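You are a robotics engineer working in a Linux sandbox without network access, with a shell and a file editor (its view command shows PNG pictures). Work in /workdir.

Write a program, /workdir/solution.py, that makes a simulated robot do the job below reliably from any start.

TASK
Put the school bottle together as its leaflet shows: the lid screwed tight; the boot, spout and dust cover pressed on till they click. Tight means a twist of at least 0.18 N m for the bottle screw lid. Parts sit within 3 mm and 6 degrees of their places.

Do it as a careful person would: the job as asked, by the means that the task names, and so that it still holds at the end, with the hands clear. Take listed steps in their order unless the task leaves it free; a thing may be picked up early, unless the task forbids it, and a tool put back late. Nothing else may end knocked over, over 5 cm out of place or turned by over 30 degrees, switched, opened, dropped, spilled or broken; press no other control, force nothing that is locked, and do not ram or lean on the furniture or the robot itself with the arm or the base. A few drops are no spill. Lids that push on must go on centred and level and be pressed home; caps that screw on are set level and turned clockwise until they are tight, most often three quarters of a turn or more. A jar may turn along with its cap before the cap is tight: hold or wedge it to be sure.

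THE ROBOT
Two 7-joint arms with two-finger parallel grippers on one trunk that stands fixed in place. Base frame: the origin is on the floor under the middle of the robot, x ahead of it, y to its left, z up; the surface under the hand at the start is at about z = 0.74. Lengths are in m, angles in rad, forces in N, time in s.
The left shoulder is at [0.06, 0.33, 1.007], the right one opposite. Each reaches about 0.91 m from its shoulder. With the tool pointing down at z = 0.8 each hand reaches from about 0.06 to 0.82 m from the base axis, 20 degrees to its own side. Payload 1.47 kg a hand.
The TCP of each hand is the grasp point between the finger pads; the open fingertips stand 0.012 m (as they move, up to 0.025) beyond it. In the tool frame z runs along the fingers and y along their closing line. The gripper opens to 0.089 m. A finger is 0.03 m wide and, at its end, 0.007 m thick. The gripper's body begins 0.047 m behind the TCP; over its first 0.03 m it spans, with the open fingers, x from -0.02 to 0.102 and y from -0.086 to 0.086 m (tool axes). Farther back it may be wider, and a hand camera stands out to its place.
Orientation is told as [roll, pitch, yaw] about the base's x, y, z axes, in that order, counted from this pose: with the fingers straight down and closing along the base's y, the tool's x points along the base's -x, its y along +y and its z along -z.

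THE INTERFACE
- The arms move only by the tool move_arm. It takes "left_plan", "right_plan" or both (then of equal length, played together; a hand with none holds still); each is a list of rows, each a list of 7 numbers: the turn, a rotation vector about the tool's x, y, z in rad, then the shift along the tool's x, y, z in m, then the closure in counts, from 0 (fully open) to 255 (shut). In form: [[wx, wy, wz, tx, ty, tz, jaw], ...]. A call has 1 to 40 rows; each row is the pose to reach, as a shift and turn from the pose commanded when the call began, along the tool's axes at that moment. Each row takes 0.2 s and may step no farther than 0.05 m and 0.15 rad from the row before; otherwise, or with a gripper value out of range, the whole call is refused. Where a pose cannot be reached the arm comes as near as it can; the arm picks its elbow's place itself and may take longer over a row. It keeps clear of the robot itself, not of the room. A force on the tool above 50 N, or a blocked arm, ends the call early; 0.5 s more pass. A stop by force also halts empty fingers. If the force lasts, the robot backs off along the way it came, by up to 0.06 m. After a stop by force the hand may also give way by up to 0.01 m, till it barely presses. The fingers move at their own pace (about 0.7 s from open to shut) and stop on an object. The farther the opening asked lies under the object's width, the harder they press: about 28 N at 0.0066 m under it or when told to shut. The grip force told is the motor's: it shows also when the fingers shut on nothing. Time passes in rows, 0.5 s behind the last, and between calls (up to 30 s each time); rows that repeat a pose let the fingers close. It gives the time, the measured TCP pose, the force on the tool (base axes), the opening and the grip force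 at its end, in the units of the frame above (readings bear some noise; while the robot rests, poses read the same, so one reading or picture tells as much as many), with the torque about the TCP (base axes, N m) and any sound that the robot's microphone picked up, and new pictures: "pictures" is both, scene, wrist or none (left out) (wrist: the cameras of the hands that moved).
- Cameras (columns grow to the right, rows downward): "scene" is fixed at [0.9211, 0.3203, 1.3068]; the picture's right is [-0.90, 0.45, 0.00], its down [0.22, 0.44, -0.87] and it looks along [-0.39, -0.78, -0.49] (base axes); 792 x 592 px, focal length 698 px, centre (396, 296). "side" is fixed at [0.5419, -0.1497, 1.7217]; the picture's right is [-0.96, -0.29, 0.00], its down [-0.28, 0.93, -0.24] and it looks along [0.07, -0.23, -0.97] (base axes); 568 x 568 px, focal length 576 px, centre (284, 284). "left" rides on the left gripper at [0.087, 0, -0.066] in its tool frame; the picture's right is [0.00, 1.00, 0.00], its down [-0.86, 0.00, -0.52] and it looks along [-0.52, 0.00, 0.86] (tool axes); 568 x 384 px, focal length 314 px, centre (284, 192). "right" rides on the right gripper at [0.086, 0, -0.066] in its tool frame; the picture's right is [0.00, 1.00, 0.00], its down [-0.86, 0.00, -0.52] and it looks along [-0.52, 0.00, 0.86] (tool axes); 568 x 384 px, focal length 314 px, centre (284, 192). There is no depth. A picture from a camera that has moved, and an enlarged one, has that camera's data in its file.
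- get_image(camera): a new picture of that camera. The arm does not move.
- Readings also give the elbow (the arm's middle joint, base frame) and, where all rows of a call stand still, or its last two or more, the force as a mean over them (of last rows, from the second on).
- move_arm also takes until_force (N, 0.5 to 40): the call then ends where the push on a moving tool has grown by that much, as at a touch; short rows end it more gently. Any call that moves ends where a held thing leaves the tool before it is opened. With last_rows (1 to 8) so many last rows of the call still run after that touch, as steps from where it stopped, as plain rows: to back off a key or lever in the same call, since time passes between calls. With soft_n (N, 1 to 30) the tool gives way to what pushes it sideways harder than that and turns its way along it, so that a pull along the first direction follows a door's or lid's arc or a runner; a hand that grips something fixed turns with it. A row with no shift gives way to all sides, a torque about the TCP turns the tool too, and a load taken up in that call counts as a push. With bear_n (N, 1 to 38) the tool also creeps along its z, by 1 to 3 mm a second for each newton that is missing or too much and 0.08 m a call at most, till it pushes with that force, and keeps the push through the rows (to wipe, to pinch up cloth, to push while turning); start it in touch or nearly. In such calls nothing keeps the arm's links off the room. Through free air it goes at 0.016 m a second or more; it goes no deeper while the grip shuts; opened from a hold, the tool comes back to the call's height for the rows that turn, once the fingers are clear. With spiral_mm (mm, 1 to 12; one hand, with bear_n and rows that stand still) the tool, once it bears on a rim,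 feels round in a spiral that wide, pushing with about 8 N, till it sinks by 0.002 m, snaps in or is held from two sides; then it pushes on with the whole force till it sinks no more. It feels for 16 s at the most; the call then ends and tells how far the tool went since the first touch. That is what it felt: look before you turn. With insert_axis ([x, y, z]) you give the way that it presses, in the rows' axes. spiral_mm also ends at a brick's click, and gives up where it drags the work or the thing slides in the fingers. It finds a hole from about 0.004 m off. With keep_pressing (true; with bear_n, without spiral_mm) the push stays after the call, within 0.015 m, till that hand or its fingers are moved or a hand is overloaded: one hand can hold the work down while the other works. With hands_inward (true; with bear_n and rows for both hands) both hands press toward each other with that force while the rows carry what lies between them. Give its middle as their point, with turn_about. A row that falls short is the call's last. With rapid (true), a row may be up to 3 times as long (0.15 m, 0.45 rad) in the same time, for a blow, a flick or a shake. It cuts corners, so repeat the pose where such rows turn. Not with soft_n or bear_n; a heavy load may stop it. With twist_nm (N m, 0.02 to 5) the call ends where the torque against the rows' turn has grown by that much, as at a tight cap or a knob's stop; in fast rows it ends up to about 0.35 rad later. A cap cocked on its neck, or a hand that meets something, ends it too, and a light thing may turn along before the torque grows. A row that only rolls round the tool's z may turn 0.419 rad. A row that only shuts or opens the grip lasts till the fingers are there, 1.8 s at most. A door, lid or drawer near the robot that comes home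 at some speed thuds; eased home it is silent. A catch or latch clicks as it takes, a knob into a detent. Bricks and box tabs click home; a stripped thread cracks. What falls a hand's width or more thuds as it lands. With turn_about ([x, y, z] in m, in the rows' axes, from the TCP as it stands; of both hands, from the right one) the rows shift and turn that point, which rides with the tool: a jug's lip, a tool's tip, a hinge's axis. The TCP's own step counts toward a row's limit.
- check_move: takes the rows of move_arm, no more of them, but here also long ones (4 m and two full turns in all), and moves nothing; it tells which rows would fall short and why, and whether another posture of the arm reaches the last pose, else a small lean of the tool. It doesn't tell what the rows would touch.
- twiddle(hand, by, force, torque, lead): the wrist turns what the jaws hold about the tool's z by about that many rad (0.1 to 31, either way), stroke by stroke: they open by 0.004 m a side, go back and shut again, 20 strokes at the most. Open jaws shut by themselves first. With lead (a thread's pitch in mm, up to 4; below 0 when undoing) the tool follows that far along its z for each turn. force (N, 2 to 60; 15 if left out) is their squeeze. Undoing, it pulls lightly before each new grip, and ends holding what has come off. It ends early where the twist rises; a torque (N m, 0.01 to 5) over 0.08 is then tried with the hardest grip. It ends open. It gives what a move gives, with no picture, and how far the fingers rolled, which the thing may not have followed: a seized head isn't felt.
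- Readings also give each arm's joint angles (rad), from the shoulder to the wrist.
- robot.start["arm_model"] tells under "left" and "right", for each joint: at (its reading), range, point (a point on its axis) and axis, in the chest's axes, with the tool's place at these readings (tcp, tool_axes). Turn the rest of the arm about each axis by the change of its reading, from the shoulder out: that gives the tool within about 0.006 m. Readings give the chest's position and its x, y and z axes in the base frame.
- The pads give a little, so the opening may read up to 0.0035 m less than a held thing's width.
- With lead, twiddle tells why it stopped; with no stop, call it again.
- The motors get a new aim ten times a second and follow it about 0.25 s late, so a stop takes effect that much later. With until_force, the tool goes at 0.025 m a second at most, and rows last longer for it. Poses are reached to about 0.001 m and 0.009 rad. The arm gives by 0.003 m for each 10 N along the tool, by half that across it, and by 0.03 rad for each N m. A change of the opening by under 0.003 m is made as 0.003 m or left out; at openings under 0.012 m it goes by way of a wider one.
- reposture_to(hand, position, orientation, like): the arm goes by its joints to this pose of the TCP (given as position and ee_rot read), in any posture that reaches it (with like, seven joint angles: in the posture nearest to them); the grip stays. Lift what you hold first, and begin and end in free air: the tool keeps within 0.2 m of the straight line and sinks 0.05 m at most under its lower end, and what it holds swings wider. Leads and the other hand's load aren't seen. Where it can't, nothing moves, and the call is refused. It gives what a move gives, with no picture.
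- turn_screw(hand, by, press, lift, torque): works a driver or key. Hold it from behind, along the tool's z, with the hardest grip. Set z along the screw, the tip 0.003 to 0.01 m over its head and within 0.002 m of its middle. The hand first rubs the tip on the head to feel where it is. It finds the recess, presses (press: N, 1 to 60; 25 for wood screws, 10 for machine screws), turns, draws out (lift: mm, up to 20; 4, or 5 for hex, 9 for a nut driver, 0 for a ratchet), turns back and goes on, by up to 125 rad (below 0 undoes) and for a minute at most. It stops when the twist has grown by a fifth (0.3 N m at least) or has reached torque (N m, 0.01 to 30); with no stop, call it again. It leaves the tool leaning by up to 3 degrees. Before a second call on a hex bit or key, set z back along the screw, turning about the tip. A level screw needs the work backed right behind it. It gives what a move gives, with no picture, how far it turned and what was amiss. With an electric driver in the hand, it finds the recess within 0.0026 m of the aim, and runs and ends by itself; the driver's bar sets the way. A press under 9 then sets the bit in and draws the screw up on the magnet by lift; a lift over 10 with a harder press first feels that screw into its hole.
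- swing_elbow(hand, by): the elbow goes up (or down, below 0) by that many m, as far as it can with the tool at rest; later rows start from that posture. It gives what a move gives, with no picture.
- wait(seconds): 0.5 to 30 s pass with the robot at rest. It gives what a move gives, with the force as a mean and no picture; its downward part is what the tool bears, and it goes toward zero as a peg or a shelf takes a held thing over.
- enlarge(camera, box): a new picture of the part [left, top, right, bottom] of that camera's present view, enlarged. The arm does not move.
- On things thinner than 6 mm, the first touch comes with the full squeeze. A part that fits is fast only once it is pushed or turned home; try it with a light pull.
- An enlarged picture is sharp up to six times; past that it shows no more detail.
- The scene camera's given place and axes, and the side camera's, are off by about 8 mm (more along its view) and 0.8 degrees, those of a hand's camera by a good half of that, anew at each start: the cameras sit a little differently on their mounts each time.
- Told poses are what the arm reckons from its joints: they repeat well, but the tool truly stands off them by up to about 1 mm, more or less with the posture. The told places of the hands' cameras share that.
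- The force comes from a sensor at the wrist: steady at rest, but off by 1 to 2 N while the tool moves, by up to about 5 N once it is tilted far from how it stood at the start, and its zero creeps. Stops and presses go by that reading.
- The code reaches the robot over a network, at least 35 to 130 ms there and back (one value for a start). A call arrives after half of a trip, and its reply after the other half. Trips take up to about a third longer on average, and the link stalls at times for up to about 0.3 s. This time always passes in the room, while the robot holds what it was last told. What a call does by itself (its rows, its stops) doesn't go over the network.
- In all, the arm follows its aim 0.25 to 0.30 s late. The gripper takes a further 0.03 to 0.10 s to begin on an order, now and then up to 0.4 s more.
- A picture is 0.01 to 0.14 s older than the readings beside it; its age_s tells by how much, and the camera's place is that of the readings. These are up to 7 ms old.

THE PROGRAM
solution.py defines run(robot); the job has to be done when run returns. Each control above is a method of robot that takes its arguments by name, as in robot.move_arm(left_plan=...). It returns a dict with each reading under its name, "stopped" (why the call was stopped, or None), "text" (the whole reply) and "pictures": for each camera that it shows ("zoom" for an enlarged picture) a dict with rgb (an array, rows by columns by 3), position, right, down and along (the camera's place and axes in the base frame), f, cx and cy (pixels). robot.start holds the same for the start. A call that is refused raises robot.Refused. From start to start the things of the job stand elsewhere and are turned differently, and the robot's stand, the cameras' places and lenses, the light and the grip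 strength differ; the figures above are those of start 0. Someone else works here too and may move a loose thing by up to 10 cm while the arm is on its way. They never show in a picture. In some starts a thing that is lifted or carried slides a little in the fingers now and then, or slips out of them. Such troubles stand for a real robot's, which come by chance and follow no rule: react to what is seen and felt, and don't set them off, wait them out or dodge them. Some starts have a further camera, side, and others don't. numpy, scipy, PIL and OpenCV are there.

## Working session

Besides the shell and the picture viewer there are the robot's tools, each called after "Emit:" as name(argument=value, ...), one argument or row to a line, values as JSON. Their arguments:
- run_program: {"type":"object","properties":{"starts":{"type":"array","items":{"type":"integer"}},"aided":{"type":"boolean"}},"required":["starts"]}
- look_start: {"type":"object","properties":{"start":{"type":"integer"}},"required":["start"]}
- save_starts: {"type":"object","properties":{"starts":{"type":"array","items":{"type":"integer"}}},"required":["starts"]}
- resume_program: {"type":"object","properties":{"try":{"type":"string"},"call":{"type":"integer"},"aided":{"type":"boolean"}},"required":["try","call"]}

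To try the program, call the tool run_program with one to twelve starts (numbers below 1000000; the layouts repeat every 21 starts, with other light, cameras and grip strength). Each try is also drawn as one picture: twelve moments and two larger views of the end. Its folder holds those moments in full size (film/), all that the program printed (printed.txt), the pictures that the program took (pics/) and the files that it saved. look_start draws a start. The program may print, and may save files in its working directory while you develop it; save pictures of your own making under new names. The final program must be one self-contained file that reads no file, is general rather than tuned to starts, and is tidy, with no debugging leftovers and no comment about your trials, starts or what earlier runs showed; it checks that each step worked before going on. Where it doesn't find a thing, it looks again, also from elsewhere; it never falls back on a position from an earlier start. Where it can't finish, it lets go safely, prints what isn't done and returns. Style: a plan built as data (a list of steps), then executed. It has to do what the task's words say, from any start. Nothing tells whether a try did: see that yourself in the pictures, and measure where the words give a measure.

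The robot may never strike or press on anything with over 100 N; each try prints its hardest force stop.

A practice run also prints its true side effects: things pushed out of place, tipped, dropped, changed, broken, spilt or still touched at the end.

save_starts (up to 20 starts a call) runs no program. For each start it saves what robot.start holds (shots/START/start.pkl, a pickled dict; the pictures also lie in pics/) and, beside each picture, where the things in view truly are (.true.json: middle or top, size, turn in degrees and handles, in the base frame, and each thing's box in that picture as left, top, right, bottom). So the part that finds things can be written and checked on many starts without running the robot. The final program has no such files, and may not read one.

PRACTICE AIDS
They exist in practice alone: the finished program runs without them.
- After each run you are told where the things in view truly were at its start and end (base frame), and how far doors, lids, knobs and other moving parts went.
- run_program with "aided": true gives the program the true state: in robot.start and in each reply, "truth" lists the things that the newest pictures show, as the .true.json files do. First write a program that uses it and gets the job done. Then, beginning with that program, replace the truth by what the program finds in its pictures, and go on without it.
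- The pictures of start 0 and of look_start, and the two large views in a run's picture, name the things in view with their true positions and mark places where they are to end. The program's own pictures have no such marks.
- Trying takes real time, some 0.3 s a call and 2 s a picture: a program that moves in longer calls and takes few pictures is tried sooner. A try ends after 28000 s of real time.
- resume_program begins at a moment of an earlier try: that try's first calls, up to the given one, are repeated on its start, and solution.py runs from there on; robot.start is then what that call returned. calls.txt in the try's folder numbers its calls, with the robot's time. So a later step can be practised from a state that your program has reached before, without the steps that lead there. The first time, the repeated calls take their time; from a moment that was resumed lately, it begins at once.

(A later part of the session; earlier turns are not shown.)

```bash
cd /workdir; cat src/40_arm.py src/50_bench.py
```

```text
# ---------------------------------------------------------------- the arms

DOWN = np.diag([-1.0, 1.0, -1.0])
WIDEST = 0.0889     # opening of the gripper
STRETCH = 0.628     # farthest that the wrist is asked to go from the shoulder
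SWING = 2.7         # farthest that the last joint is asked to turn from its middle


class Retry(Exception):
    """An attempt went wrong in a way that beginning the step again can mend."""


def tool(yaw, pitch=0.0):
    """Fingers down, or leaning by `pitch` toward the heading `yaw`; the camera is on the other side."""
    return turn(yaw * UP) @ turn([0, -pitch, 0]) @ DOWN


def fingertip(opening):
    """How far the linkage holds the fingertips beyond the TCP."""
    return np.sqrt(0.055 ** 2 - (0.0355 - (WIDEST - opening) / 2) ** 2) - 0.030


def fingers(opening):
    half, tip = opening / 2, fingertip(opening)
    return [Box((-0.016, 0.016), (side * half, side * (half + thick)), z) for side in (-1, 1)
            for thick, z in ((0.008, (tip - 0.012, tip)), (0.016, (-0.06, tip - 0.012)))]


def hand(opening):
    knuckle = 0.055 + 0.35 * opening
    return fingers(opening) + [Box((-0.02, 0.02), (-knuckle, knuckle), (-0.09, -0.035)),
                               Box((-0.034, 0.034), (-0.052, 0.052), (-0.16, -0.06)),
                               Box((-0.057, -0.03), (-0.019, 0.019), (-0.12, -0.08)),
                               Box((0.07, 0.11), (-0.017, 0.017), (-0.1, -0.058)),
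                               Box((0.03, 0.08), (-0.015, 0.015), (-0.125, -0.085)),
                               Box((-0.052, 0.052), (-0.052, 0.052), (-0.29, -0.16))]


class Arm:
    def __init__(self, robot, side, sounds):
        self.robot, self.side, self.opening, self.sounds = robot, side, WIDEST, sounds
        self.shoulder = np.add(robot.start["chest position"], robot.start["arm_model"][side]["point"][1])
        self.read(robot.start)
        self.aim = self.pose
        self.rest = Pose(self.shoulder + [0.33, -0.05, 0.08], tool(0))

    def read(self, reply):
        def reading(name):
            return np.array(reply[f"{self.side}_{name}"], float)

        self.pose = Pose(reading("position"), Rotation.from_euler("xyz", reading("ee_rot")).as_matrix() @ DOWN)
        self.width, self.squeeze = float(reading("gripper_width")), float(reading("gripper_force"))
        self.force, self.moment, self.joints = reading("wrist_force"), reading("moment"), reading("joint angles")
        self.stopped = reply.get("stopped")
        self.sounds += re.findall("snap|pop", str(reply.get("heard")))

    def middle_yaw(self, point):
        return bearing(point - self.shoulder) + np.pi

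    def angles(self, pose):
        """The yaw, unwrapped as the last joint turns, and the lean as a turn in the yawed frame."""
        lean, middle = turn_between(-UP, pose.axis), self.middle_yaw(pose.p)
        yaw = middle + wrap(bearing(-(lean.T @ pose.R)[:, 0]) - middle)
        return np.r_[yaw, turn(-yaw * UP) @ turn_vector(lean)]

    def swing(self, pose):
        return self.angles(pose)[0] - self.middle_yaw(pose.p)

    def wrist(self, pose):
        flange = pose.p - 0.247 * pose.axis
        return flange + 0.076 * turn_between(-UP, pose.axis) @ unit(flat(self.shoulder - flange))

    def stretch(self, pose):
        return np.linalg.norm(self.wrist(pose) - self.shoulder)

    def reaches(self, pose):
        return 0.22 < self.stretch(pose) < STRETCH and abs(self.swing(pose)) < SWING

    def drawn_in(self, pose):
        """The pose, brought toward the shoulder as far as the arm needs."""
        for _ in range(30):
            if self.stretch(pose) < STRETCH:
                break
            pose = pose + 0.005 * unit(flat(self.shoulder - pose.p))
        return pose

    def line(self, start, end, step=0.03):
        a, b = self.angles(start), self.angles(end)
        count = int(np.ceil(max(np.linalg.norm(end.p - start.p) / step, np.linalg.norm(b - a) / 0.12, 1)))
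        return [Pose(p, turn(angles[0] * UP) @ turn(angles[1:]) @ DOWN)
                for p, angles in zip(np.linspace(start.p, end.p, count + 1), np.linspace(a, b, count + 1))][1:]

    def play(self, poses, loaded=False, **options):
        """One call of move_arm through the poses. Under load they are aims, which the tool stands off."""
        origin, jaw = self.aim if loaded else self.pose, np.clip(255 * (1 - self.opening / WIDEST), 0, 255)
        rows = [np.r_[turn_vector(origin.R.T @ pose.R), origin.local(pose.p), jaw].tolist() for pose in poses]
        self.read(self.robot.move_arm(**{self.side + "_plan": rows}, **options))
        self.aim = self.pose if self.stopped else poses[-1]

    def follow(self, poses, **options):
        """Go through the poses; False if the move was stopped on the way."""
        while poses:
            count = next((k for k, pose in enumerate(poses)
                          if k == 36 or np.linalg.norm(turn_vector(self.pose.R.T @ pose.R)) > 1.9), len(poses))
            now, poses = poses[:count], poses[count:]
            self.play(now, **options)
            if self.stopped and "left the tool" in self.stopped:
                self.play([self.pose] * 3)
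                if self.squeeze < 3:
                    raise Retry("what was held has slipped out")
                passed = np.argmin([np.linalg.norm(self.pose.p - pose.p) + 0.2 * np.abs(self.pose.R - pose.R).max()
                                    for pose in now])
                poses = now[passed:] + poses
            elif self.stopped:
                return False
            elif np.linalg.norm(self.pose.p - now[-1].p) > 0.008:
                raise Retry(f"the {self.side} arm fell short")
        return True

    def move(self, target, step=0.03, **options):
        return self.follow(self.line(self.pose, target, step), **options)

    def settle(self, target, within=0.3 * MM):
        for _ in range(3):
            if np.linalg.norm(self.pose.p - target.p) < within:
                break
            self.play(self.line(self.pose, target, 0.01) + [target])

    def push(self, line, depth):
        """Aim deeper by `depth`, and undo what the load has bent the tool off the upright line through `line`."""
        aim = Pose(self.aim.p + flat(line.p - self.pose.p) - depth * UP,
                   turn(0.7 * turn_vector(line.R @ self.pose.R.T)) @ self.aim.R)
        self.play(self.line(self.aim, aim, 1.2 * MM) + [aim], loaded=True)

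    def relax(self):
        """Take the load off where the tool stands."""
        self.play(self.line(self.aim, self.pose, 4 * MM) + [self.pose], loaded=True)

    def untwist(self):
        """If the arm has wound itself up, rise to the height of its rest and go there in its first posture."""
        if np.abs(self.joints[[2, 4]]).max() > 1.5 or self.joints[5] < 0:
            for _ in range(2):
                self.play(self.line(self.pose, self.pose + max(0, self.rest.p[2] - self.pose.p[2]) * UP))
            self.read(self.robot.reposture_to(hand=self.side, position=self.rest.p.tolist(), orientation=[0, 0, 0],
                                              like=list(self.robot.start[self.side + "_joint angles"])))
            log("untwisted", self.joints)
            self.aim = self.pose

    def grip(self, opening):
        self.opening = np.clip(opening, 0, WIDEST)
        self.play([self.pose])


# ---------------------------------------------------------------- the bench

AHEAD = (0.56, 0, 0)    # from the right shoulder to the middle of the table area that is surveyed


class Bench:
    """Knows where things are, and moves the right hand among them."""

    def __init__(self, robot):
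        self.robot, self.sounds = robot, []
        self.right, self.left = Arm(robot, "right", self.sounds), Arm(robot, "left", self.sounds)
        self.camera = Camera("right")
        self.first_view = View(robot.start["pictures"]["right"], self.camera)
        self.hand_from_camera = self.first_view.told.inverse() * self.right.pose
        self.level = 0.74
        self.places = {}
        self.upright = set()
        self.work = None
        self.held = self.in_hand = None
        self.clutter = np.zeros((0, 3))

    # ---- seeing

    def bodies(self, *but):
        """What may hide a part: the other parts, and the left hand."""
        bodies = [(part.solids, pose) for part, pose in self.places.items() if part not in but]
        if self.held and self.held not in but:
            bodies.append((self.held.solids, self.right.pose * self.in_hand))
        return bodies + [(hand(self.left.width), self.left.pose)]

    def place(self, part):
        if part not in self.places:
            raise Retry(f"the {part.name} has not been found")
        return self.places[part]

    def view(self, reply, name):
        view = View(reply["pictures"][name], self.camera)
        view.hand = view.told * self.hand_from_camera
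        view.screens.append((fingers(self.right.width), view.hand))
        return view

    def look(self):
        self.right.play([self.right.pose] * 2)
        return self.view(self.robot.get_image(camera="right"), "right")

    def zoom(self, view, part, pose):
        corners = view.project(pose.apply(part.cloud))
        low, high = np.clip([corners.min(0), corners.max(0)], 0, view.size)
        size = view.size * np.clip(((high - low + 0.012 * view.scale(pose.p)) / view.size).max(), 1 / 5, 1)
        corner = np.clip((low + high - size) / 2, 0, view.size - size)
        return self.view(self.robot.enlarge(camera="right", box=[int(v) for v in (*corner, *(corner + size))]), "zoom")

    def measure(self, view, part, pose, screens):
        """Fit a part that rests near a pose: the pose, the support of its edges, and the close view."""
        starts = [pose, slide_to_match(view, part, pose, 0.012, screens)[0]]
        pose, _ = max((fit([view], part, start, ON_TABLE, reach=3 * MM, screens=screens) for start in starts),
                      key=lambda item: item[1])
        close = self.zoom(view, part, pose)
        return *fit([close], part, pose, ON_TABLE, reach=1.2 * MM, screens=screens), close

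    def locate(self, view, part):
        """Measure a part that should be in the view, near its known place."""
        screens = self.bodies(part)
        pose, support, _ = self.measure(view, part, self.place(part), screens)
        share = coverage(view, part, pose, screens)
        log("locate", part, pose, share, support)
        if support < 0.35 or share is not None and share < 0.25:
            del self.places[part]
            raise Retry(f"the {part.name} is not where it was")
        self.places[part] = pose
        return pose

    def check_places(self, view):
        """Make sure that the loose parts in the view are still where they were."""
        for part in self.loose():
            if part in self.places:
                share = coverage(view, part, self.places[part], self.bodies(part), least=0.7)
                log("  seen", part, share) if share is not None and share < 0.4 else None
                if share is not None and share < 0.1:
                    raise Retry(f"the {part.name} is not where it was")
        return view

    def look_from(self, point, swing, height):
        """Look at a point of the table from above, with the last joint turned by `swing`."""
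        yaw = self.right.middle_yaw(point) + swing
        self.right.opening = WIDEST
        self.travel(self.right.drawn_in(Pose(flat(point) - 0.37 * height * heading(yaw) + (self.level + height) * UP, tool(yaw))))
        return self.look()

    def survey_views(self, offset=AHEAD, swings=(-2.6, -1.3, 0.0, 1.4)):
        return [self.look_from(self.right.shoulder + offset, swing, 0.32) for swing in swings]

    def examine(self, part, point):
        """Look closely from three sides at a part that may have fallen over, and find how it lies."""
        self.places.pop(part, None)
        leans, screens, views, closes = np.radians([0, *part.leans]), self.bodies(), [], []
        for swing in np.array([2.1, 0.0, -2.1]) * (1 if self.right.swing(self.right.pose) > 0 else -1):
            views.append(self.look_from(point, swing, 0.14))
            found = [pose for pose, _ in candidates(views[-1:], part, self.level, leans, screens)
                     if np.linalg.norm(flat(pose.p - point)) < 0.15]
            if found:
                point = found[0].apply(part.middle)
                closes.append(self.zoom(views[-1], part, found[0]))
        pose, support = tell_lie(views, closes, part, flat(point) + self.level * UP, screens)
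        log("search", part, pose, np.degrees(bearing(pose.axis)), support)
        if support < 0.45:
            raise Retry(f"the {part.name} is not where it was")
        self.places[part] = pose

    def loose(self):
        """The parts that are still to go on."""
        return [part for part in PARTS if not self.work or part not in self.work.members]

    def search(self, views):
        """Find afresh the work and the loose parts, however they lie, looking from elsewhere for those that are missing.

        Only the parts that have not moved are still known to be upright.
        """
        before, self.places = self.places, {}
        missing = [self.work] * bool(self.work) + self.loose()
        for elsewhere in (None, (0.6, 0.17, 0), (0.45, -0.17, 0)):
            if elsewhere and missing:
                views += self.survey_views(elsewhere, (1.0, -1.2))
            for part in list(missing):
                self.places.pop(part, None)
                pose, score = find(views, part, self.level, [0.0], self.bodies())
                if score < 0.4 or before and (part not in before or np.linalg.norm(pose.p - before[part].p) > 0.008):
                    self.upright.discard(part)
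                if score < 0.7 and part not in self.upright and part is not self.work:
                    fallen = find(views, part, self.level, np.radians(part.leans), self.bodies())
                    pose, score = fallen if fallen[1] > score + 0.05 else (pose, score)
                log("search", part, pose, score)
                if score > 0.4:
                    self.places[part] = pose
                if score > 0.5:
                    missing.remove(part)
        self.map_table(views)

    def map_table(self, views):
        """Mark on a grid how far the bare table reaches round each point, and where unknown things stand on it."""
        self.cell = 0.005
        x, y = np.meshgrid(np.arange(0.1, 1.05, self.cell), np.arange(-0.9, 0.2, self.cell), indexing="ij")
        self.grid = np.stack([x, y, np.full_like(x, self.level)], -1)
        points = self.grid.reshape(-1, 3)
        seen, table, wood = np.zeros((3, len(points)))
        for view in views:
            sees = view.sees(points, self.bodies())
            column, row = np.clip(view.project(points), 0, view.size - 1).round().astype(int).T
            seen += sees
            table += sees & view.table[row, column]
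            wood += sees & view.wood[row, column]
        known = np.zeros(len(points), bool)
        for part, pose in self.places.items():
            known |= np.linalg.norm(flat(points - pose.apply(part.middle)), axis=1) < part.size + 0.008

        def cleaned(mask, *operations):
            mask = mask.reshape(x.shape).astype(np.uint8)
            for operation in operations:
                mask = cv2.morphologyEx(mask, operation, np.ones((3, 3)))
            return mask

        bare = cleaned(known | (table > 0.4 * seen), cv2.MORPH_OPEN, cv2.MORPH_CLOSE)
        self.room = cv2.distanceTransform(bare, cv2.DIST_L2, 5) * self.cell
        border = self.grid[cleaned(~known & (seen > 1) & (wood == 0), cv2.MORPH_CLOSE, cv2.MORPH_OPEN,
                                   cv2.MORPH_GRADIENT) > 0][::8]
        self.clutter = np.vstack([border + height * UP for height in np.arange(0.01, 0.17, 0.03)])

    # ---- keeping clear

    def obstacles(self, *but):
        clouds = [pose.apply(part.cloud[::2]) for part, pose in self.places.items() if part not in but]
        return np.vstack(clouds + [self.left.pose.apply(box.surface(0.012)) for box in hand(self.left.width)])

    def clearance(self, poses, opening, cloud, load=True):
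        """The least gap between the cloud and the hand, with what it holds, at any of the poses."""
        gap, boxes = 0.05, hand(opening)
        for pose in poses:
            near = pose.local(cloud[np.linalg.norm(cloud - (pose.p - 0.07 * pose.axis), axis=1) < 0.28])
            if len(near):
                gap = min(gap, *(box.distance(near).min() for box in boxes))
                for solid in self.held.solids if self.held and load else ():
                    gap = min(gap, solid.bounds.distance(self.in_hand.local(near) - solid.centre).min())
        return gap

    def travel(self, target):
        """Go up, across and down to a pose, as low as is safe."""
        arm, cloud = self.right, np.vstack([self.obstacles(), self.clutter])
        opening, best = max(arm.width, arm.opening), None
        wanted = min(0.025, *(self.clearance([end], opening, cloud) - 0.002 for end in (arm.pose, target)))
        for lift in np.arange(0, 0.33, 0.02):
            height = max(arm.pose.p[2], target.p[2]) + lift
            over = [arm.drawn_in(end + (height - end.p[2]) * UP) for end in (arm.pose, target)]
            legs = [arm.line(arm.pose, over[0]), [arm.drawn_in(pose) for pose in arm.line(*over)], arm.line(over[1], target)]
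            spare = min(self.clearance(legs[1], opening, cloud) - (0.025 if lift else max(wanted, 0.012)),
                        self.clearance(legs[0] + legs[2], opening, cloud) - min(wanted, 0.004))
            if best is None or spare > best[0]:
                best = spare, legs
            if spare >= 0:
                break
        for leg in best[1]:
            gap = arm.pose.inverse() * leg[-1]
            guard = {"until_force": 10} if leg[-1].p[2] < arm.pose.p[2] - 0.004 else {}
            if np.linalg.norm(gap.p) > 1.5 * MM or np.linalg.norm(turn_vector(gap.R)) > 0.015:
                if not arm.follow(leg, **guard):
                    raise Retry("the hand met something on its way")
```

```bash
cd /workdir; head -c 29000 src/60_job.py
```

```text
# ---------------------------------------------------------------- handling

LEAD = 0.37 * MM    # how far the lid sinks for each radian
TIGHT = 0.3         # N m to tighten it to


class Job(Bench):
    holding = False

    def hold_pose(self, place):
        """The left hand round the bottle between boot and band, nearly level, its camera on top.

        It comes in at an angle to its arm, which keeps the wrist joints off their ends.
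        """
        yaw = bearing(place - self.left.shoulder) - 0.4
        return Pose(flat(place) + (self.level + 0.052) * UP - 0.006 * heading(yaw), tool(yaw + np.pi, 0.14 - np.pi / 2))

    def spot_worth(self, spot, work):
        """How well a spot suits the work: both hands reach it, and it is clear of the parts and the edge."""
        margin = self.room[tuple(np.clip((spot - self.grid[0, 0])[:2] / self.cell, 0, np.array(self.room.shape) - 1).astype(int))]
        left, right = (np.linalg.norm(flat(spot - arm.shoulder)) for arm in (self.left, self.right))
        if margin < 0.045 or left > 0.82 or not 0.3 < right < 0.6:
            return -np.inf
        ahead = unit(flat(self.hold_pose(spot).axis))
        worth = 2 * min(margin, 0.07) + 0.3 * min(margin, 0.11)
        for part, pose in self.places.items():
            offset = flat(pose.apply(part.middle) - spot)
            distance = np.linalg.norm(offset)
            if part is not work:
                worth -= 5 * max(0, 0.06 + (0.035 if part is BOTTLE else part.size) - distance)
            if part not in (work, BOTTLE):
                worth -= 0.7 * max(0, 0.14 - distance)
            if part in (LID, SPOUT, COVER):
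                worth -= 1.5 * max(0, 0.13 - np.linalg.norm(offset - np.clip(offset @ ahead, -0.25, 0) * ahead))
        return worth - 5 * max(0, 0.15 - np.linalg.norm(flat(self.clutter - spot), axis=1).min(initial=1))

    def choose_spot(self, work):
        spot = max(self.grid[::2, ::2].reshape(-1, 3), key=lambda spot: self.spot_worth(spot, work))
        log("spot", spot, self.spot_worth(spot, work))
        if self.spot_worth(spot, work) == -np.inf:
            raise Retry("there is no clear spot in reach of both hands")
        self.spot = flat(spot) + self.level * UP

    def survey(self):
        self.park_left()
        views = self.survey_views()
        self.camera.balance(views)
        rough = {part: found[0][0] for part in PARTS
                 if (found := candidates(views, part, self.level, [0.0])) and found[0][1] > 0.55}
        calibrate(views, rough, 5 * MM, 0.008)
        log("mount", self.camera.mount * 1e3, len(rough))
        self.places, self.upright = {}, set(PARTS)
        self.search(views)

    def feel_table(self):
        arm = self.right
        self.choose_spot(BOOT)
        arm.opening = 0.0
        touch = min((Pose(self.spot + fingertip(0) * UP, tool(arm.middle_yaw(self.spot) + swing))
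                     for swing in np.linspace(-2.4, 2.4, 13)),
                    key=lambda pose: -self.clearance([pose], 0.02, self.obstacles()))
        self.travel(touch + 0.06 * UP)
        arm.move(touch + 0.012 * UP, until_force=6)
        touched = not arm.move(touch + -0.015 * UP, step=0.0015, until_force=3)
        rise = arm.pose.p[2] - fingertip(0) - 0.5 * MM - self.level
        log("table", rise)
        arm.move(touch + 0.06 * UP)
        if not touched or rise > 0.01:
            raise Retry("there is no bare table at the chosen spot")
        self.level += rise
        self.spot = self.spot + rise * UP
        self.places = {part: pose + rise * UP for part, pose in self.places.items()}

    # ---- taking a part

    def grasp_at(self, part, pose, R):
        """The tool pose that has the part between the pads, their lowest corner at the part's grip height."""
        slope = R[:, 0] @ pose.axis
        across = -0.007 * np.clip(slope / 0.4, -1, 1)
        crossing = pose.apply((part.tip + (0.015 - abs(across)) * abs(slope)) * UP)
        return Pose(crossing - R @ [across, 0, fingertip(part.width)], R)

    def backed(self, part, grasp):
        """The pose from which the fingers go straight in to the grasp."""
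        behind = grasp.local(self.places[part].apply(part.cloud))[:, 2].min()
        return grasp + (behind - fingertip(part.width) - 0.03) * grasp.axis

    def plan_grasp(self, part):
        arm, pose, options = self.right, self.places[part], []
        others = self.obstacles(part)
        if LOOP in part.members:
            yaws = bearing(pose.R @ part.members[LOOP].R[:, 0]) + np.add.outer([0, np.pi], [-0.3, -0.15, 0, 0.15, 0.3]).ravel()
        else:
            yaws = arm.middle_yaw(pose.p) + np.linspace(-2.6, 2.6, 27)
        for yaw, pitch in itertools.product(yaws, (0, -0.1, -0.2, -0.3, -0.42, -0.55, -0.7, -0.85, 0.15, 0.3, 0.5)):
            grasp = self.grasp_at(part, pose, tool(yaw, pitch))
            above = self.backed(part, grasp)
            if arm.reaches(grasp + 0.01 * UP) and arm.reaches(above):
                cost = abs(pitch) + 0.01 * abs(arm.swing(grasp) - arm.swing(arm.pose)) + 0.02 * (pitch > 0)
                options.append((cost, grasp, above))
        best, best_cost = None, np.inf
        for cost, grasp, above in sorted(options, key=lambda option: option[0]):
            if cost >= best_cost:
                break
            way = arm.line(above, grasp, 0.02) + [above]
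            gap = self.clearance(way, part.width + 0.02, others)
            cost += 4 * max(0, 0.03 - gap) + 100 * max(0, 0.008 - gap)
            cost += 6 * max(0, 0.035 - self.clearance(way, part.width + 0.02, self.clutter))
            if cost < best_cost and gap > 0.001:
                best, best_cost = grasp, cost
        if best is None:
            raise Retry(f"no way to take the {part.name}")
        log("grasp", part, arm.swing(best), arm.angles(best)[1:], best_cost)
        return best

    def take(self, part, planned, width):
        """Grip the part as planned, wherever the camera now shows it, and lift it."""
        arm, grip = self.right, self.places[part].inverse() * planned
        arm.opening = min(WIDEST, part.width + 0.02)
        self.travel(self.backed(part, planned))
        grasp = self.locate(self.check_places(self.look()), part) * grip
        arm.move(self.backed(part, grasp))
        if not arm.move(grasp, step=0.005, until_force=6):
            raise Retry(f"the hand met something on its way to the {part.name}")
        pose = self.locate(self.look(), part)
        arm.settle(pose * grip, 0.5 * MM)
        arm.grip(width - (0.018 if part is BOOT else 0.012))
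        log("closed", part, arm.width, arm.squeeze, arm.force, arm.joints)
        del self.places[part]
        if arm.squeeze < 3 or not arm.opening < arm.width < width + 0.003:
            raise Retry(f"the {part.name} is not between the fingers")
        self.held, self.in_hand = part, arm.pose.inverse() * pose
        self.in_hand.p[1] -= self.in_hand.apply(part.middle)[1]
        if not arm.move(arm.pose + 0.012 * UP):
            raise Retry(f"the {part.name} did not come up")

    def pick(self, part):
        self.set_upright(part)
        self.take(part, self.plan_grasp(part), part.width)

    # ---- a part that has fallen over

    def turning_grips(self, part, lean):
        """Grips on a part that lies at a lean, each with the most upright pose that it can set down. Best first."""
        tips, body = (np.vstack([box.surface(1) for box in boxes]) for boxes in (fingers(part.girth), hand(part.girth)[4:]))

        def headroom(pose):
            if pose.lean < np.pi - 1.21:
                return -1
            return min(pose.apply(tips)[:, 2].min() - MM, pose.apply(body)[:, 2].min() - 0.008)

        fallen, options = part.resting(lean, 0, 0 * UP), []
        ends = [part.resting(less, 0, 0 * UP) for less in np.arange(0, lean - 0.5, 0.1)]
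        for yaw, pitch, across, depth in itertools.product((0, np.pi), np.arange(-1.2, 1.21, 0.1),
                                                           (-0.008, 0, 0.008), (0.004, 0.008, 0.012)):
            R = tool(yaw, pitch)
            grasp = Pose(fallen.apply(part.waist * UP) - R @ [across, 0, fingertip(part.girth) - depth], R)
            grip = fallen.inverse() * grasp
            if headroom(grasp) > 0 and self.clearance([grip], part.girth + 0.004, part.cloud) > 0.0015:
                end = next((end for end in ends if headroom(end * grip) > -0.006), None)
                if end:
                    drop = max(0, -headroom(end * grip))
                    options.append((end.lean + 20 * drop + 10 * (abs(across) - depth), grip, end + drop * UP))
        return [option[1:] for option in sorted(options, key=lambda option: option[0])]

    def plan_turn(self, part, place):
        """Tool poses to take a fallen part and to set it down at `place`, as upright as the hand can turn it."""
        arm, pose = self.right, self.places[part]
        others, opening = np.vstack([self.obstacles(part), self.clutter]), min(WIDEST, part.width + 0.02)
        spins = np.arange(0, 2 * np.pi, 0.3) if pose.lean > 3 else [bearing(pose.axis)]
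        sideways = arm.middle_yaw(place) + np.add.outer([0, 0.4, -0.4, 0.8, -0.8], [np.pi / 2, -np.pi / 2]).ravel()

        def forearm_clear(pose):
            forearm = np.linspace(arm.wrist(pose), arm.shoulder, 12)
            return np.linalg.norm(forearm[:, None] - others[::10], axis=2).min() > 0.075

        def first_free(poses):
            ways = ([pose, pose + -0.06 * pose.axis, pose + 0.05 * UP] for pose in poses)
            return next((way[0] for way in ways if all(map(arm.reaches, way)) and forearm_clear(way[0])
                         and self.clearance(way, opening, others) > 0.006), None)

        centre = flat(pose.apply(part.middle)) + self.level * UP
        for grip, end in self.turning_grips(part, pose.lean):
            grasp = first_free(part.resting(pose.lean, spin, centre) * grip for spin in spins)
            put = grasp and first_free(Pose(place, turn(spin * UP)) * end * grip for spin in sideways)
            if put:
                log("turn", part, np.degrees(pose.lean), np.degrees(end.lean), arm.angles(grasp), arm.swing(grasp), arm.angles(put), arm.swing(put), grip.inverse().apply(part.waist * UP) * 1e3)
                return grasp, put
        raise Retry(f"no way to take the fallen {part.name}")

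    def straighten(self):
        """Rise and point the fingers down again the way they leant, so that the wrist does not turn over."""
        arm = self.right
        self.travel(arm.drawn_in(Pose(flat(arm.pose.p) + (self.level + 0.12) * UP, tool(arm.angles(arm.pose)[0]))))
        log("  joints", arm.joints)

    def set_upright(self, part):
        """Make sure that a part stands on its foot, turning it back with a new grip for each quarter turn."""
        point = self.place(part).apply(part.middle)
        for _ in range(5):
            if part in self.upright or not part.leans:
                return self.upright.add(part)
            self.examine(part, point)
            if self.places[part].lean < 0.2:
                return self.upright.add(part)
            point = self.free_place()
            grasp, put = self.plan_turn(part, point)
            self.take(part, grasp, part.girth)
            self.straighten()
            self.set_down(put, 0.04)
            self.straighten()
            self.right.untwist()
        raise Retry(f"the {part.name} does not stay upright")

    # ---- putting a part

    def see_load(self, view):
        """Measure how the held part sits in the fingers now."""
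        part = self.held
        slid, _ = fit([view], part, view.hand * self.in_hand, SLID_IN_HAND, view.hand.R, reach=4 * MM)
        close = self.zoom(view, part, slid)
        pose, support = fit_either(close, part, close.hand * self.in_hand, STILL_IN_HAND, SLID_IN_HAND, close.hand.R, slid)
        log("load", part, support, coverage(view, part, pose))
        self.in_hand = close.hand.inverse() * pose

    def release(self):
        arm, part = self.right, self.held
        self.places[part] = arm.pose * self.in_hand
        arm.grip(part.width + 0.012)
        self.held = None
        self.withdraw()

    def withdraw(self):
        """Back the open fingers out along their axis, till they are over the things near them."""
        arm = self.right
        cloud = self.obstacles()
        near = cloud[np.linalg.norm(flat(cloud - arm.pose.p), axis=1) < 0.04]
        depth = fingertip(0) + 0.012 - arm.pose.local(near)[:, 2].min(initial=1)
        if depth > 0:
            arm.move(arm.drawn_in(arm.pose + -min(depth, 0.12) * arm.pose.axis), step=0.015)

    def aside(self, pose, distance):
        """The pose, moved so that the camera sees past the held part to what would lie under it."""
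        return pose + -distance * unit(flat(pose.R[:, 0]))

    def peek(self, over):
        """The pose beside `over` that shows the camera most of the work."""
        work = self.work
        points = self.places[work].apply(work.cloud[work.cloud[:, 2] > work.height - 0.03])

        def worth(distance):
            pose = self.aside(over, distance)
            view = copy.copy(self.first_view)
            view.told = pose * self.hand_from_camera.inverse()
            seen = view.sees(points, [(fingers(self.right.width), pose), (self.held.solids, pose * self.in_hand)])
            return seen.mean() - 3 * abs(distance) - (not self.right.reaches(pose))

        return self.aside(over, max(np.arange(-0.06, 0.061, 0.005), key=worth))

    def plan_put(self, foot, rise):
        """The tool pose that has the held part's foot at `foot`, coming down by `rise`."""
        arm, part, options = self.right, self.held, []
        others = np.vstack([self.obstacles(self.work), self.clutter])
        for spin in np.radians(np.arange(0, 360, 5)):
            put = Pose(foot, turn(spin * UP)) * self.in_hand.inverse()
            way = [put, put + rise * UP, self.aside(put + rise * UP, 0.04)]
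            if not all(map(arm.reaches, way)):
                continue
            cost = 50 * max(0, 0.02 - self.clearance(way, part.width + 0.012, others, load=False))
            if part is LOOP:
                cost += abs(wrap(spin - bearing(foot - self.left.shoulder) + np.pi / 2))
            cost += 0.1 * abs(arm.swing(put) - (2.4 if part is LID else arm.swing(arm.pose)))
            options.append((cost, spin))
        if not options:
            raise Retry(f"no way to bring the {part.name} to its place")
        return turn(min(options)[1] * UP)

    def set_down(self, put, rise):
        """Lower the hand to a pose, or till what it holds meets the table, and let go."""
        self.travel(put + rise * UP)
        self.right.move(put + -0.003 * UP, step=0.002, until_force=3)
        log("stand", (self.right.pose.p - put.p) * 1e3, self.right.width, self.right.joints)
        self.release()

    def stand(self, place):
        part, pose = self.held, Pose(place, self.plan_put(place, 0.02))
        self.set_down(pose * self.in_hand.inverse(), 0.02)
        self.places[part] = pose

    def take_to_spot(self, part):
        self.choose_spot(part)
        self.pick(part)
        self.stand(self.spot)
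        self.work = part

    def calibrate_on_boot(self):
        """Look at the boot from three sides: it stands in one place only if the camera's mount is right."""
        arm, views, before = self.right, [], self.camera.mount
        for swing in np.array([2.1, 0.0, -2.1]) * (1 if arm.swing(arm.pose) > 0 else -1):
            over = Pose(self.place(BOOT).p + 0.07 * UP, tool(arm.middle_yaw(self.spot) + swing))
            while self.clearance([over], arm.width, self.obstacles(BOOT)) < 0.015:
                over = over + 0.02 * UP
            self.travel(over)
            view = self.look()
            self.places[BOOT], score = slide_to_match(view, BOOT, self.places[BOOT], 0.015, self.bodies(BOOT))
            if score < 0.4:
                raise Retry("the boot is not where it was")
            views.append(self.zoom(view, BOOT, self.places[BOOT]))
        poses = {BOOT: fit(views, BOOT, self.places[BOOT], ON_TABLE, reach=4 * MM)[0]}
        calibrate(views, poses, 3 * MM, 1e-5)
        supports = [fit([view], BOOT, poses[BOOT], [1e-5] * 6, reach=MM)[1] for view in views]
        log("mount", self.camera.mount * 1e3, np.array(supports))
        log("locate", BOOT, poses[BOOT], 0, 0)
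        if min(supports) < 0.4:
            self.camera.mount = before
            raise Retry("the views of the boot do not agree")
        self.places.update(poses)

    def lower(self, put):
        """Lower the held part toward its seat, pushing if it fits tightly. Returns how far short it is."""
        arm, part = self.right, self.held
        arm.move(put + -MM * UP, step=0.002, until_force=3)
        log("lowered", part, (arm.pose.p - put.p) * 1e3, arm.force, arm.width)
        for _ in range(60):
            if arm.pose.p[2] - put.p[2] < part.short + 0.002 or arm.force[2] > (0.55 * arm.squeeze):
                break
            arm.push(put, 2.5 * MM)
            log("  pushed", (arm.pose.p - put.p) * 1e3, arm.force)
        arm.relax()
        return arm.pose.p[2] - put.p[2]

    def bring(self, part):
        """Take the part and leave it on the work, trying a little to each side if it does not enter."""
        arm, rise = self.right, part.entry - part.seat + 0.012
        self.pick(part)
        offsets = [0 * UP, 0 * UP] + [1.5 * MM * heading(angle) for angle in np.radians([0, 180, 60, 240, 120, 300])]
        for offset in offsets:
            R = self.plan_put(self.place(self.work).p + part.seat * UP, rise)
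            self.travel(self.peek(Pose(self.places[self.work].p + (part.seat + rise) * UP, R) * self.in_hand.inverse()))
            view = self.look()
            self.see_load(view)
            put = Pose(self.locate(view, self.work).p + part.seat * UP + offset, R) * self.in_hand.inverse()
            arm.move(put + rise * UP, step=0.012, until_force=8)
            arm.settle(put + (rise - 0.007) * UP)
            short = self.lower(put)
            if short < (0.003 if part is COVER else part.entry - part.seat - 0.0025):
                self.upright.discard(part)
                return self.release()
            arm.move(put + rise * UP, step=0.004)
        raise Retry(f"the {part.name} does not go on")

    def overlook(self, height):
        """Look down on the work from just over the given height."""
        arm, foot = self.right, self.place(self.work).p
        yaw = arm.middle_yaw(foot) + np.clip(arm.swing(arm.pose), -2.5, 2.5)
        self.travel(arm.drawn_in(Pose(foot + (height + 0.035) * UP, tool(yaw))))
        return self.look()

    def inspect(self, part, short, within):
        """Whether the part sits on the work about `short` over its seat. If so it counts to the work from now on."""
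        under = self.work.under if part in self.work.members else self.work
        foot = self.place(self.work)
        spin = bearing(foot.R.T @ self.places[part].R[:, 0]) if part in self.places else 0.0
        seat = Pose((part.seat + short) * UP, turn(spin * UP))
        both = under.plus(part, seat)
        view, screens = self.overlook(both.height), self.bodies(self.work, part)
        foot, support, close = self.measure(view, both, foot, screens)
        screens.append((under.solids, foot))
        pose, part_support = fit_either(close, part, foot * seat, ON_TABLE, ON_BOTTLE, screens=screens)
        share, off = coverage(view, part, pose, screens) or 0, foot.inverse() * pose + -seat.p
        log("inspect", part, foot, support, "off", off.p * 1e3, np.degrees(pose.lean), part_support, share)
        if (part_support < 0.35 or share < 0.15 or pose.lean > 0.08 or abs(off.p[2]) > within
                or np.linalg.norm(flat(off.p)) > part.play + 2 * MM):
            return False
        self.places = {other: place for other, place in self.places.items() if other not in (self.work, part)}
        self.work = under.plus(part, Pose(off.p + seat.p, turn(bearing(off.R[:, 0]) * UP)))
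        self.places[self.work] = foot
        return True

    def push_down(self, part, done):
        """Push on the part's top with the fingertips, harder step by step, till `done` says so."""
        arm, top = self.right, part.seat + part.height
        highest = max(self.work.height, top if part in self.work.members else part.entry + part.height)
        foot = self.locate(self.overlook(highest), self.work).p
        arm.grip(part.rim)
        home = Pose(foot + (top + fingertip(part.rim)) * UP, tool(arm.angles(arm.pose)[0]))
        arm.settle(home + (highest - top + 0.006) * UP)
        if not arm.move(home + -0.003 * UP, step=0.0015, until_force=3):
            for _ in range(60):
                arm.push(home, 2.5 * MM)
                log("  press", (arm.pose.p - home.p) * 1e3, arm.force)
                if done(arm.pose.p[2] - home.p[2]) or arm.stopped or arm.force[2] > 40:
                    break
            arm.relax()
        arm.move(home + (highest - top + 0.012) * UP, step=0.005)

    def perched(self, part):
        """Whether the part is on the work already, home or not."""
        if part in self.upright and part in self.places:
            return False
        view, foot = self.overlook(max(self.work.height, part.entry + part.height)), self.place(self.work)
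        shares = [coverage(view, part, foot + height * UP, self.bodies(part)) or 0
                  for height in np.arange(part.seat, part.entry + 0.004, 0.002)]
        log("perched", part, np.array(shares))
        return max(shares) > 0.45

    def put_on(self, part):
        if not self.perched(part):
            self.sounds.clear()
            self.bring(part)
        if not self.inspect(part, part.short, 0.0025):
            if not self.perched(part):
                raise Retry(f"the {part.name} has come off")
            self.push_down(part, lambda short: short < part.short + 0.002 and self.right.force[2] > 10)
            if not self.inspect(part, part.short, 0.0025):
                raise Retry(f"the {part.name} is not in its place")

    def press(self, part):
        """Press till the part clicks, and a little more; after a doubtful sound, as hard as is safe."""
        heard = []

        def done(_):
            heard.append(self.sounds == ["snap"])
            return heard[-3:] == [True] * 3

        self.push_down(part, done)
        if self.sounds[-1:] != ["snap"]:
            raise Retry(f"the {part.name} did not click home")
        if not self.inspect(part, 0.0, 0.0015):
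            raise Retry(f"the {part.name} is not in its place")

    # ---- the lid

    def park_left(self):
        self.left.move(Pose(self.left.shoulder + [0.3, -0.08, 0.08], tool(0.5)), step=0.04)
        self.holding = False

    def hold_bottle(self):
        arm, grasp = self.left, self.hold_pose(self.place(self.work).p)
        back = -unit(flat(grasp.axis))
        self.travel(self.right.drawn_in(self.right.pose + (0.06 * UP - 0.11 * back)))
        self.holding = True
        arm.move(grasp + 0.12 * back + 0.2 * UP)
        if not arm.move(grasp + 0.09 * back, until_force=12):
            raise Retry("the left hand met something")
        grasp = self.hold_pose(self.locate(self.overlook(self.work.height), self.work).p)
        if not arm.move(grasp, step=0.005, until_force=8):
            raise Retry("the left hand met something")
        arm.settle(grasp, 0.5 * MM)
        arm.grip(0.04)
        log("left", (arm.pose.p - grasp.p) * 1e3, arm.width, arm.squeeze, arm.force)
        if not 0.049 < arm.width < 0.057:
            raise Retry("the left hand has not got the bottle")

    def let_go_bottle(self):
        arm, back = self.left, -unit(flat(self.left.pose.axis))
        if self.holding:
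            arm.grip(WIDEST)
            arm.move(arm.pose + 0.1 * back, step=0.015)
            arm.move(arm.pose + 0.03 * back + 0.2 * UP)
            self.park_left()

    def stroke(self, axis):
        """Turn the lid clockwise as far as the wrist goes. Returns the angle, and whether it got tight."""
        arm, start = self.right, self.right.swing(self.right.pose)

        def turned(angles):
            poses = (arm.aim.turned(turn(-angle * UP), axis) + -LEAD * angle * UP for angle in angles)
            return list(itertools.takewhile(lambda pose: arm.reaches(pose) and arm.swing(pose) > -SWING, poses))

        while poses := turned(0.05 * np.arange(1, 37)):
            arm.play(poses, loaded=True, twist_nm=0.13)
            log("turn", start - arm.swing(arm.pose), arm.pose.p * 1e3, arm.force, arm.moment, bool(arm.stopped))
            for _ in range(8 if arm.stopped else 0):
                arm.play((turned([0.02]) or [arm.aim]) * 2, loaded=True)
                log("tighten", arm.moment)
                if arm.moment[2] > TIGHT:
                    return start - arm.swing(arm.pose), True
        return start - arm.swing(arm.pose), False

    def grip_lid(self, axis, height, swing):
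        arm = self.right
        grasp = self.grasp_at(LID, Pose(axis + height * UP), tool(arm.middle_yaw(axis) + swing))
        if not arm.move(grasp, step=0.004, **({"until_force": 6} if arm.pose.p[2] > grasp.p[2] + 0.004 else {})):
            raise Retry("the hand met something on its way to the lid")
        arm.settle(grasp)
        arm.grip(LID.width - 0.012)
        if abs(arm.width - LID.width) > 0.003:
            raise Retry("the lid is not between the fingers")
        return grasp

    def screw_tight(self):
        arm = self.right
        self.hold_bottle()
        foot = self.place(self.work).p
        arm.opening = LID.width + 0.012
        self.travel(Pose(foot + (self.work.height + 0.035) * UP, tool(arm.middle_yaw(foot) + 2.6)))
        axis, height, turned = self.locate(self.look(), self.work).p, self.work.members[LID].p[2], 0.0
        while True:
            grasp = self.grip_lid(axis, max(height - LEAD * turned, LID.seat), 2.6)
            for _ in range(6):
                if arm.force[2] < 7 and turned == 0:
                    arm.push(grasp, 2 * MM)
            angle, tight = self.stroke(axis)
            turned += angle
            arm.relax()
            arm.grip(LID.width + 0.012)
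            if tight or turned > 24 or angle < 1:
                break
        log("screwed", turned, tight)
        self.withdraw()
        if not tight:
            raise Retry("the lid does not get tight")
        if not self.inspect(LID, 0.0, 0.0015):
            raise Retry("the lid is tight before it is down")

    # ---- when something has gone wrong

    def free_hands(self):
        """Set down what the right hand holds, or open it where it is, and take the left hand away."""
        arm, part = self.right, self.held
        if not part or arm.squeeze < 3:
            self.held = None
            arm.grip(arm.width + 0.012)
            self.withdraw()
        elif part in self.upright:
            arm.untwist()
            self.stand(self.free_place())
        else:
            self.set_down(arm.pose + (self.level - (arm.pose * self.in_hand).apply(part.cloud)[:, 2].min()) * UP, 0.02)
        arm.untwist()
        self.let_go_bottle()

    def free_place(self):
        """Bare table in easy reach, away from the edge and from all things."""
        points, room = self.grid[::2, ::2].reshape(-1, 3), self.room[::2, ::2].ravel()
        usable = (room > 0.04) & (np.linalg.norm(flat(points - self.right.shoulder - AHEAD), axis=1) < 0.26)
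        if not usable.any():
            raise Retry("there is no free place on the table")
        points, room = flat(points[usable]) + self.level * UP, room[usable]
        things = np.vstack([self.obstacles()[::20], self.clutter, self.spot])
        gaps = np.linalg.norm(flat(points[:, None] - things), axis=2).min(1)
        reach = np.linalg.norm(flat(points - self.right.shoulder), axis=1)
        return points[np.argmax(np.minimum(gaps, 0.09) + np.minimum(room, 0.12) - 3 * np.maximum(0, reach - 0.58))]

    def regroup(self):
        """Empty the hands, look at everything anew, and bring the work back if it stands badly."""
        self.free_hands()
        self.search(self.survey_views())
        if self.work and SPOUT not in self.work.members:
            self.spot = self.place(self.work).p
            if self.spot_worth(self.spot, self.work) < -0.1:
                self.take_to_spot(self.work)

    def retire(self):
        self.free_hands()
        self.travel(self.right.rest)


# ---------------------------------------------------------------- the plan

PLAN = [
    ("find the parts and a clear spot", Job.survey),
    ("feel the height of the table", Job.feel_table),
    ("stand the boot on the clear spot", Job.take_to_spot, BOOT),
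    ("check the camera against the boot", Job.calibrate_on_boot),
    ("set the bottle in the boot", Job.put_on, BOTTLE),
    ("press the bottle into the boot", Job.press, BOTTLE),
    ("slide the grip band d
```

```bash
cd /workdir; tail -c 2500 src/60_job.py; cat dev/hook.py; cat dev/ed.py; cat dev/sm.sh; ls runs | tail -12; ls start0/pics
```

```text
one] - things), axis=2).min(1)
        reach = np.linalg.norm(flat(points - self.right.shoulder), axis=1)
        return points[np.argmax(np.minimum(gaps, 0.09) + np.minimum(room, 0.12) - 3 * np.maximum(0, reach - 0.58))]

    def regroup(self):
        """Empty the hands, look at everything anew, and bring the work back if it stands badly."""
        self.free_hands()
        self.search(self.survey_views())
        if self.work and SPOUT not in self.work.members:
            self.spot = self.place(self.work).p
            if self.spot_worth(self.spot, self.work) < -0.1:
                self.take_to_spot(self.work)

    def retire(self):
        self.free_hands()
        self.travel(self.right.rest)


# ---------------------------------------------------------------- the plan

PLAN = [
    ("find the parts and a clear spot", Job.survey),
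    ("feel the height of the table", Job.feel_table),
    ("stand the boot on the clear spot", Job.take_to_spot, BOOT),
    ("check the camera against the boot", Job.calibrate_on_boot),
    ("set the bottle in the boot", Job.put_on, BOTTLE),
    ("press the bottle into the boot", Job.press, BOTTLE),
    ("slide the grip band down the bottle", Job.put_on, BAND),
    ("lay the carry loop round the neck", Job.put_on, LOOP),
    ("hang the fruit basket in the mouth", Job.put_on, BASKET),
    ("set the lid on the neck", Job.put_on, LID),
    ("hold the bottle and screw the lid tight", Job.screw_tight),
    ("let go of the bottle", Job.let_go_bottle),
    ("set the spout on the lid", Job.put_on, SPOUT),
    ("press the spout home", Job.press, SPOUT),
    ("set the dust cover over the spout", Job.put_on, COVER),
    ("press the dust cover home", Job.press, COVER),
    ("take the hands clear", Job.retire),
]
ATTEMPTS = 5


def run(robot):
    job = Job(robot)

    def attempt(text, *actions):
        try:
            for action in actions:
                action()
        except (Retry, robot.Refused) as trouble:
            print(f"{text}: {trouble}")
            log("RETRY", str(trouble))
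            return False
        return True

    for number, (text, method, *arguments) in enumerate(PLAN):
        log("==", text)
        step = partial(method, job, *arguments)
        if not (attempt(text, step) or any(attempt(text, job.regroup, step) for _ in range(ATTEMPTS - 1))):
            attempt("let go", job.retire)
            print("not done: " + "; ".join(step[0] for step in PLAN[number:]))
            return
    print("done")


import pickle as _pk, traceback as _tb, time as _time
_TN={'bottle boot':BOOT,'school bottle':BOTTLE,'grip band':BAND,'carry loop':LOOP,'fruit basket insert':BASKET,'bottle screw lid':LID,'drinking spout':SPOUT,'dust cover':COVER}
_S=dict(truth={},n=0,pics=[],lines=[],t=0,k=0)
def _fmt(x):
    if isinstance(x,Part): return x.name
    if isinstance(x,Pose): return _fmt(x.p*1e3)+('' if x.lean<.002 else ' lean %.1f'%np.degrees(x.lean))
    if isinstance(x,np.ndarray): return '['+' '.join('%.*f'%(1 if np.abs(x).max()>3 else 2,v) for v in x.ravel())+']'
    if isinstance(x,(float,np.floating)): return '%.4f'%x if abs(x)<.1 else '%.2f'%x
    if isinstance(x,str) and '\n' in x: return ' | '.join(l[:200] for l in x.split('\n') if l.startswith(('left_joint','right_joint','left_elbow')) or not l.startswith(("left_","right_","chest","time_s","stops so")))
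    return str(x)[:160]
def _true(part):
    t=_S['truth'].get(part if part in PARTS else BOTTLE)
    if not t: return ''
    a=np.radians(t['yaw']); p=np.array(t['centre'])-(0.012*heading(a) if part is LOOP else 0)
    return ' T[%.0f %.0f %.0f] tilt %s'%(p[0]*1e3,p[1]*1e3,t['foot_top_z'][0]*1e3,t['tilt'])
_RESUME=None
def _work(j): return j.work and [(q.name,v.p,v.R) for q,v in j.work.members.items()]
def _state(j):
    d={k:v for k,v in vars(j).items() if isinstance(v,(bool,int,float,np.ndarray,np.floating,str))}
    return dict(upright=[q.name for q in j.upright],plain=d,places={q.name:(v.p,v.R) for q,v in j.places.items()},work=_work(j),mount=j.camera.mount,cast=j.camera.cast,opening=(j.right.opening,j.left.opening),start=_S['start'])
def log(*a):
    if a[0]=='==': _S.setdefault('states',{})[_S['n']]=dict(_state(_S['job']),text=a[1])
    parts=[x for x in a if isinstance(x,Part)]
    a=a+((_S['job'].right.joints,) if a[0]=='==' else ())
    _S['lines'].append('%3d/%-3d '%(_S['n'],len(_S['pics']))+' '.join(_fmt(x) for x in a)+(_true(parts[0]) if parts and a[0] in('locate','search','inspect','load','perched') else ''))
class _Proxy:
    def __init__(s,r): s._r=r; s.start=r.start; s.Refused=r.Refused
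    def __getattr__(s,name):
        f=getattr(s._r,name)
        def call(**k):
            r=f(**k); _S['n']+=1
            if r.get('truth') is not None and r.get('pictures'): _S['truth']={_TN[t['name']]:t for t in r['truth'] if t['name'] in _TN}
            for cam,p in (r.get('pictures') or {}).items():
                j=_S['job']
                _S['pics'].append(dict(n=_S['n'],cam=k.get('camera'),kind=cam,pic={**p,'rgb':cv2.imencode('.png',p['rgb'])[1]},read={q:v for q,v in r.items() if q not in('pictures','text')},hand=1,work=_work(j),width=j.right.width,hfc=(j.hand_from_camera.p,j.hand_from_camera.R),mount=j.camera.mount.copy(),cast=j.camera.cast,level=j.level,places={q.name:(v.p,v.R) for q,v in j.places.items()},held=j.held and (j.held.name,j.in_hand.p,j.in_hand.R)))
            t=r.get('text','')
            odd=[l[:200] for l in t.split('\n') if l.startswith('heard') or 'reach' in l or 'clear of' in l]
            if r.get('stopped') and 'as much as was asked' not in r['stopped']: odd.append(r['stopped'][:200])
            if odd: log('   !',*odd,np.array(r.get('right_joint angles',[0])))
            return r
        return call
_init=Job.__init__
def _init2(s,robot):
    _S['start']={**robot.start,'pictures':{'right':robot.start['pictures']['right']}} if not _RESUME else _RESUME['start']
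    if _RESUME: robot.start=_RESUME['start']
    _init(s,robot); _S['job']=s
    if _RESUME:
        r=robot.wait(seconds=.5); N={q.name:q for q in PARTS}
        for arm,o in zip((s.right,s.left),_RESUME['opening']): arm.read(r); arm.aim=arm.pose; arm.opening=o
        for k,(n,p,R) in enumerate(_RESUME['work'] or []): s.work=s.work.plus(N[n],Pose(p,R)) if k else N[n]
        if s.work: N[s.work.name]=s.work
        vars(s).update(_RESUME['plain']); s.places={N[k]:Pose(*v) for k,v in _RESUME['places'].items()}
        s.upright={N[k] for k in _RESUME['upright'] if k in N}
        s.camera.mount,s.camera.cast=_RESUME['mount'],_RESUME['cast']
        del PLAN[:[p[0] for p in PLAN].index(_RESUME['text'])]
Job.__init__=_init2
_run=run
def run(robot):
    t=_time.process_time()
    try: _run(_Proxy(robot))
    except Exception: log(_tb.format_exc()[-900:].replace('\n',' | ')); print(_tb.format_exc()[-500:])
    finally:
        open('log.txt','w').write('\n'.join(_S['lines'])+'\ncpu %.0f\n'%(_time.process_time()-t)); _pk.dump(_S['pics'],open('pics.pkl','wb')); _pk.dump(_S.get('states'),open('states.pkl','wb'))
import re
def sub(f,a,b):
    f='/workdir/'+f; s=open(f).read(); assert s.count(a)==1,(f,a,s.count(a)); open(f,'w').write(s.replace(a,b))
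def between(f,a,z,b):
    """replace from the start of a up to (not including) z"""
    f='/workdir/'+f; s=open(f).read(); assert s.count(a)==1,(f,a,s.count(a)); i=s.index(a); j=s.index(z,i+len(a)) if z else len(s); open(f,'w').write(s[:i]+b+s[j:])
G,P,V,A,B,J,H='src/10_geo.py','src/20_parts.py','src/30_view.py','src/40_arm.py','src/50_bench.py','src/60_job.py','dev/hook.py'
#!/bin/bash
# sm.sh RUN : the odd lines of each log
for d in /workdir/runs/$1*; do echo "## $d $(tail -n1 $d/log.txt)"; grep -E "RETRY|Traceback|File|!|mount|spot \[|screwed|perched|  seen${2:+|$2}" $d/log.txt | grep -vE 'heard: snap$|torque grew' | cut -c1-${3:-210}; done
028_start3
028_start5
028_start6
029_start3
030_start3
031_start7
032_start10
032_start40
032_start5
032_start7
032_start8
032_start9
000_left.json
000_left.png
000_right.json
000_right.png
000_scene.json
000_scene.png
000_side.json
000_side.png
```

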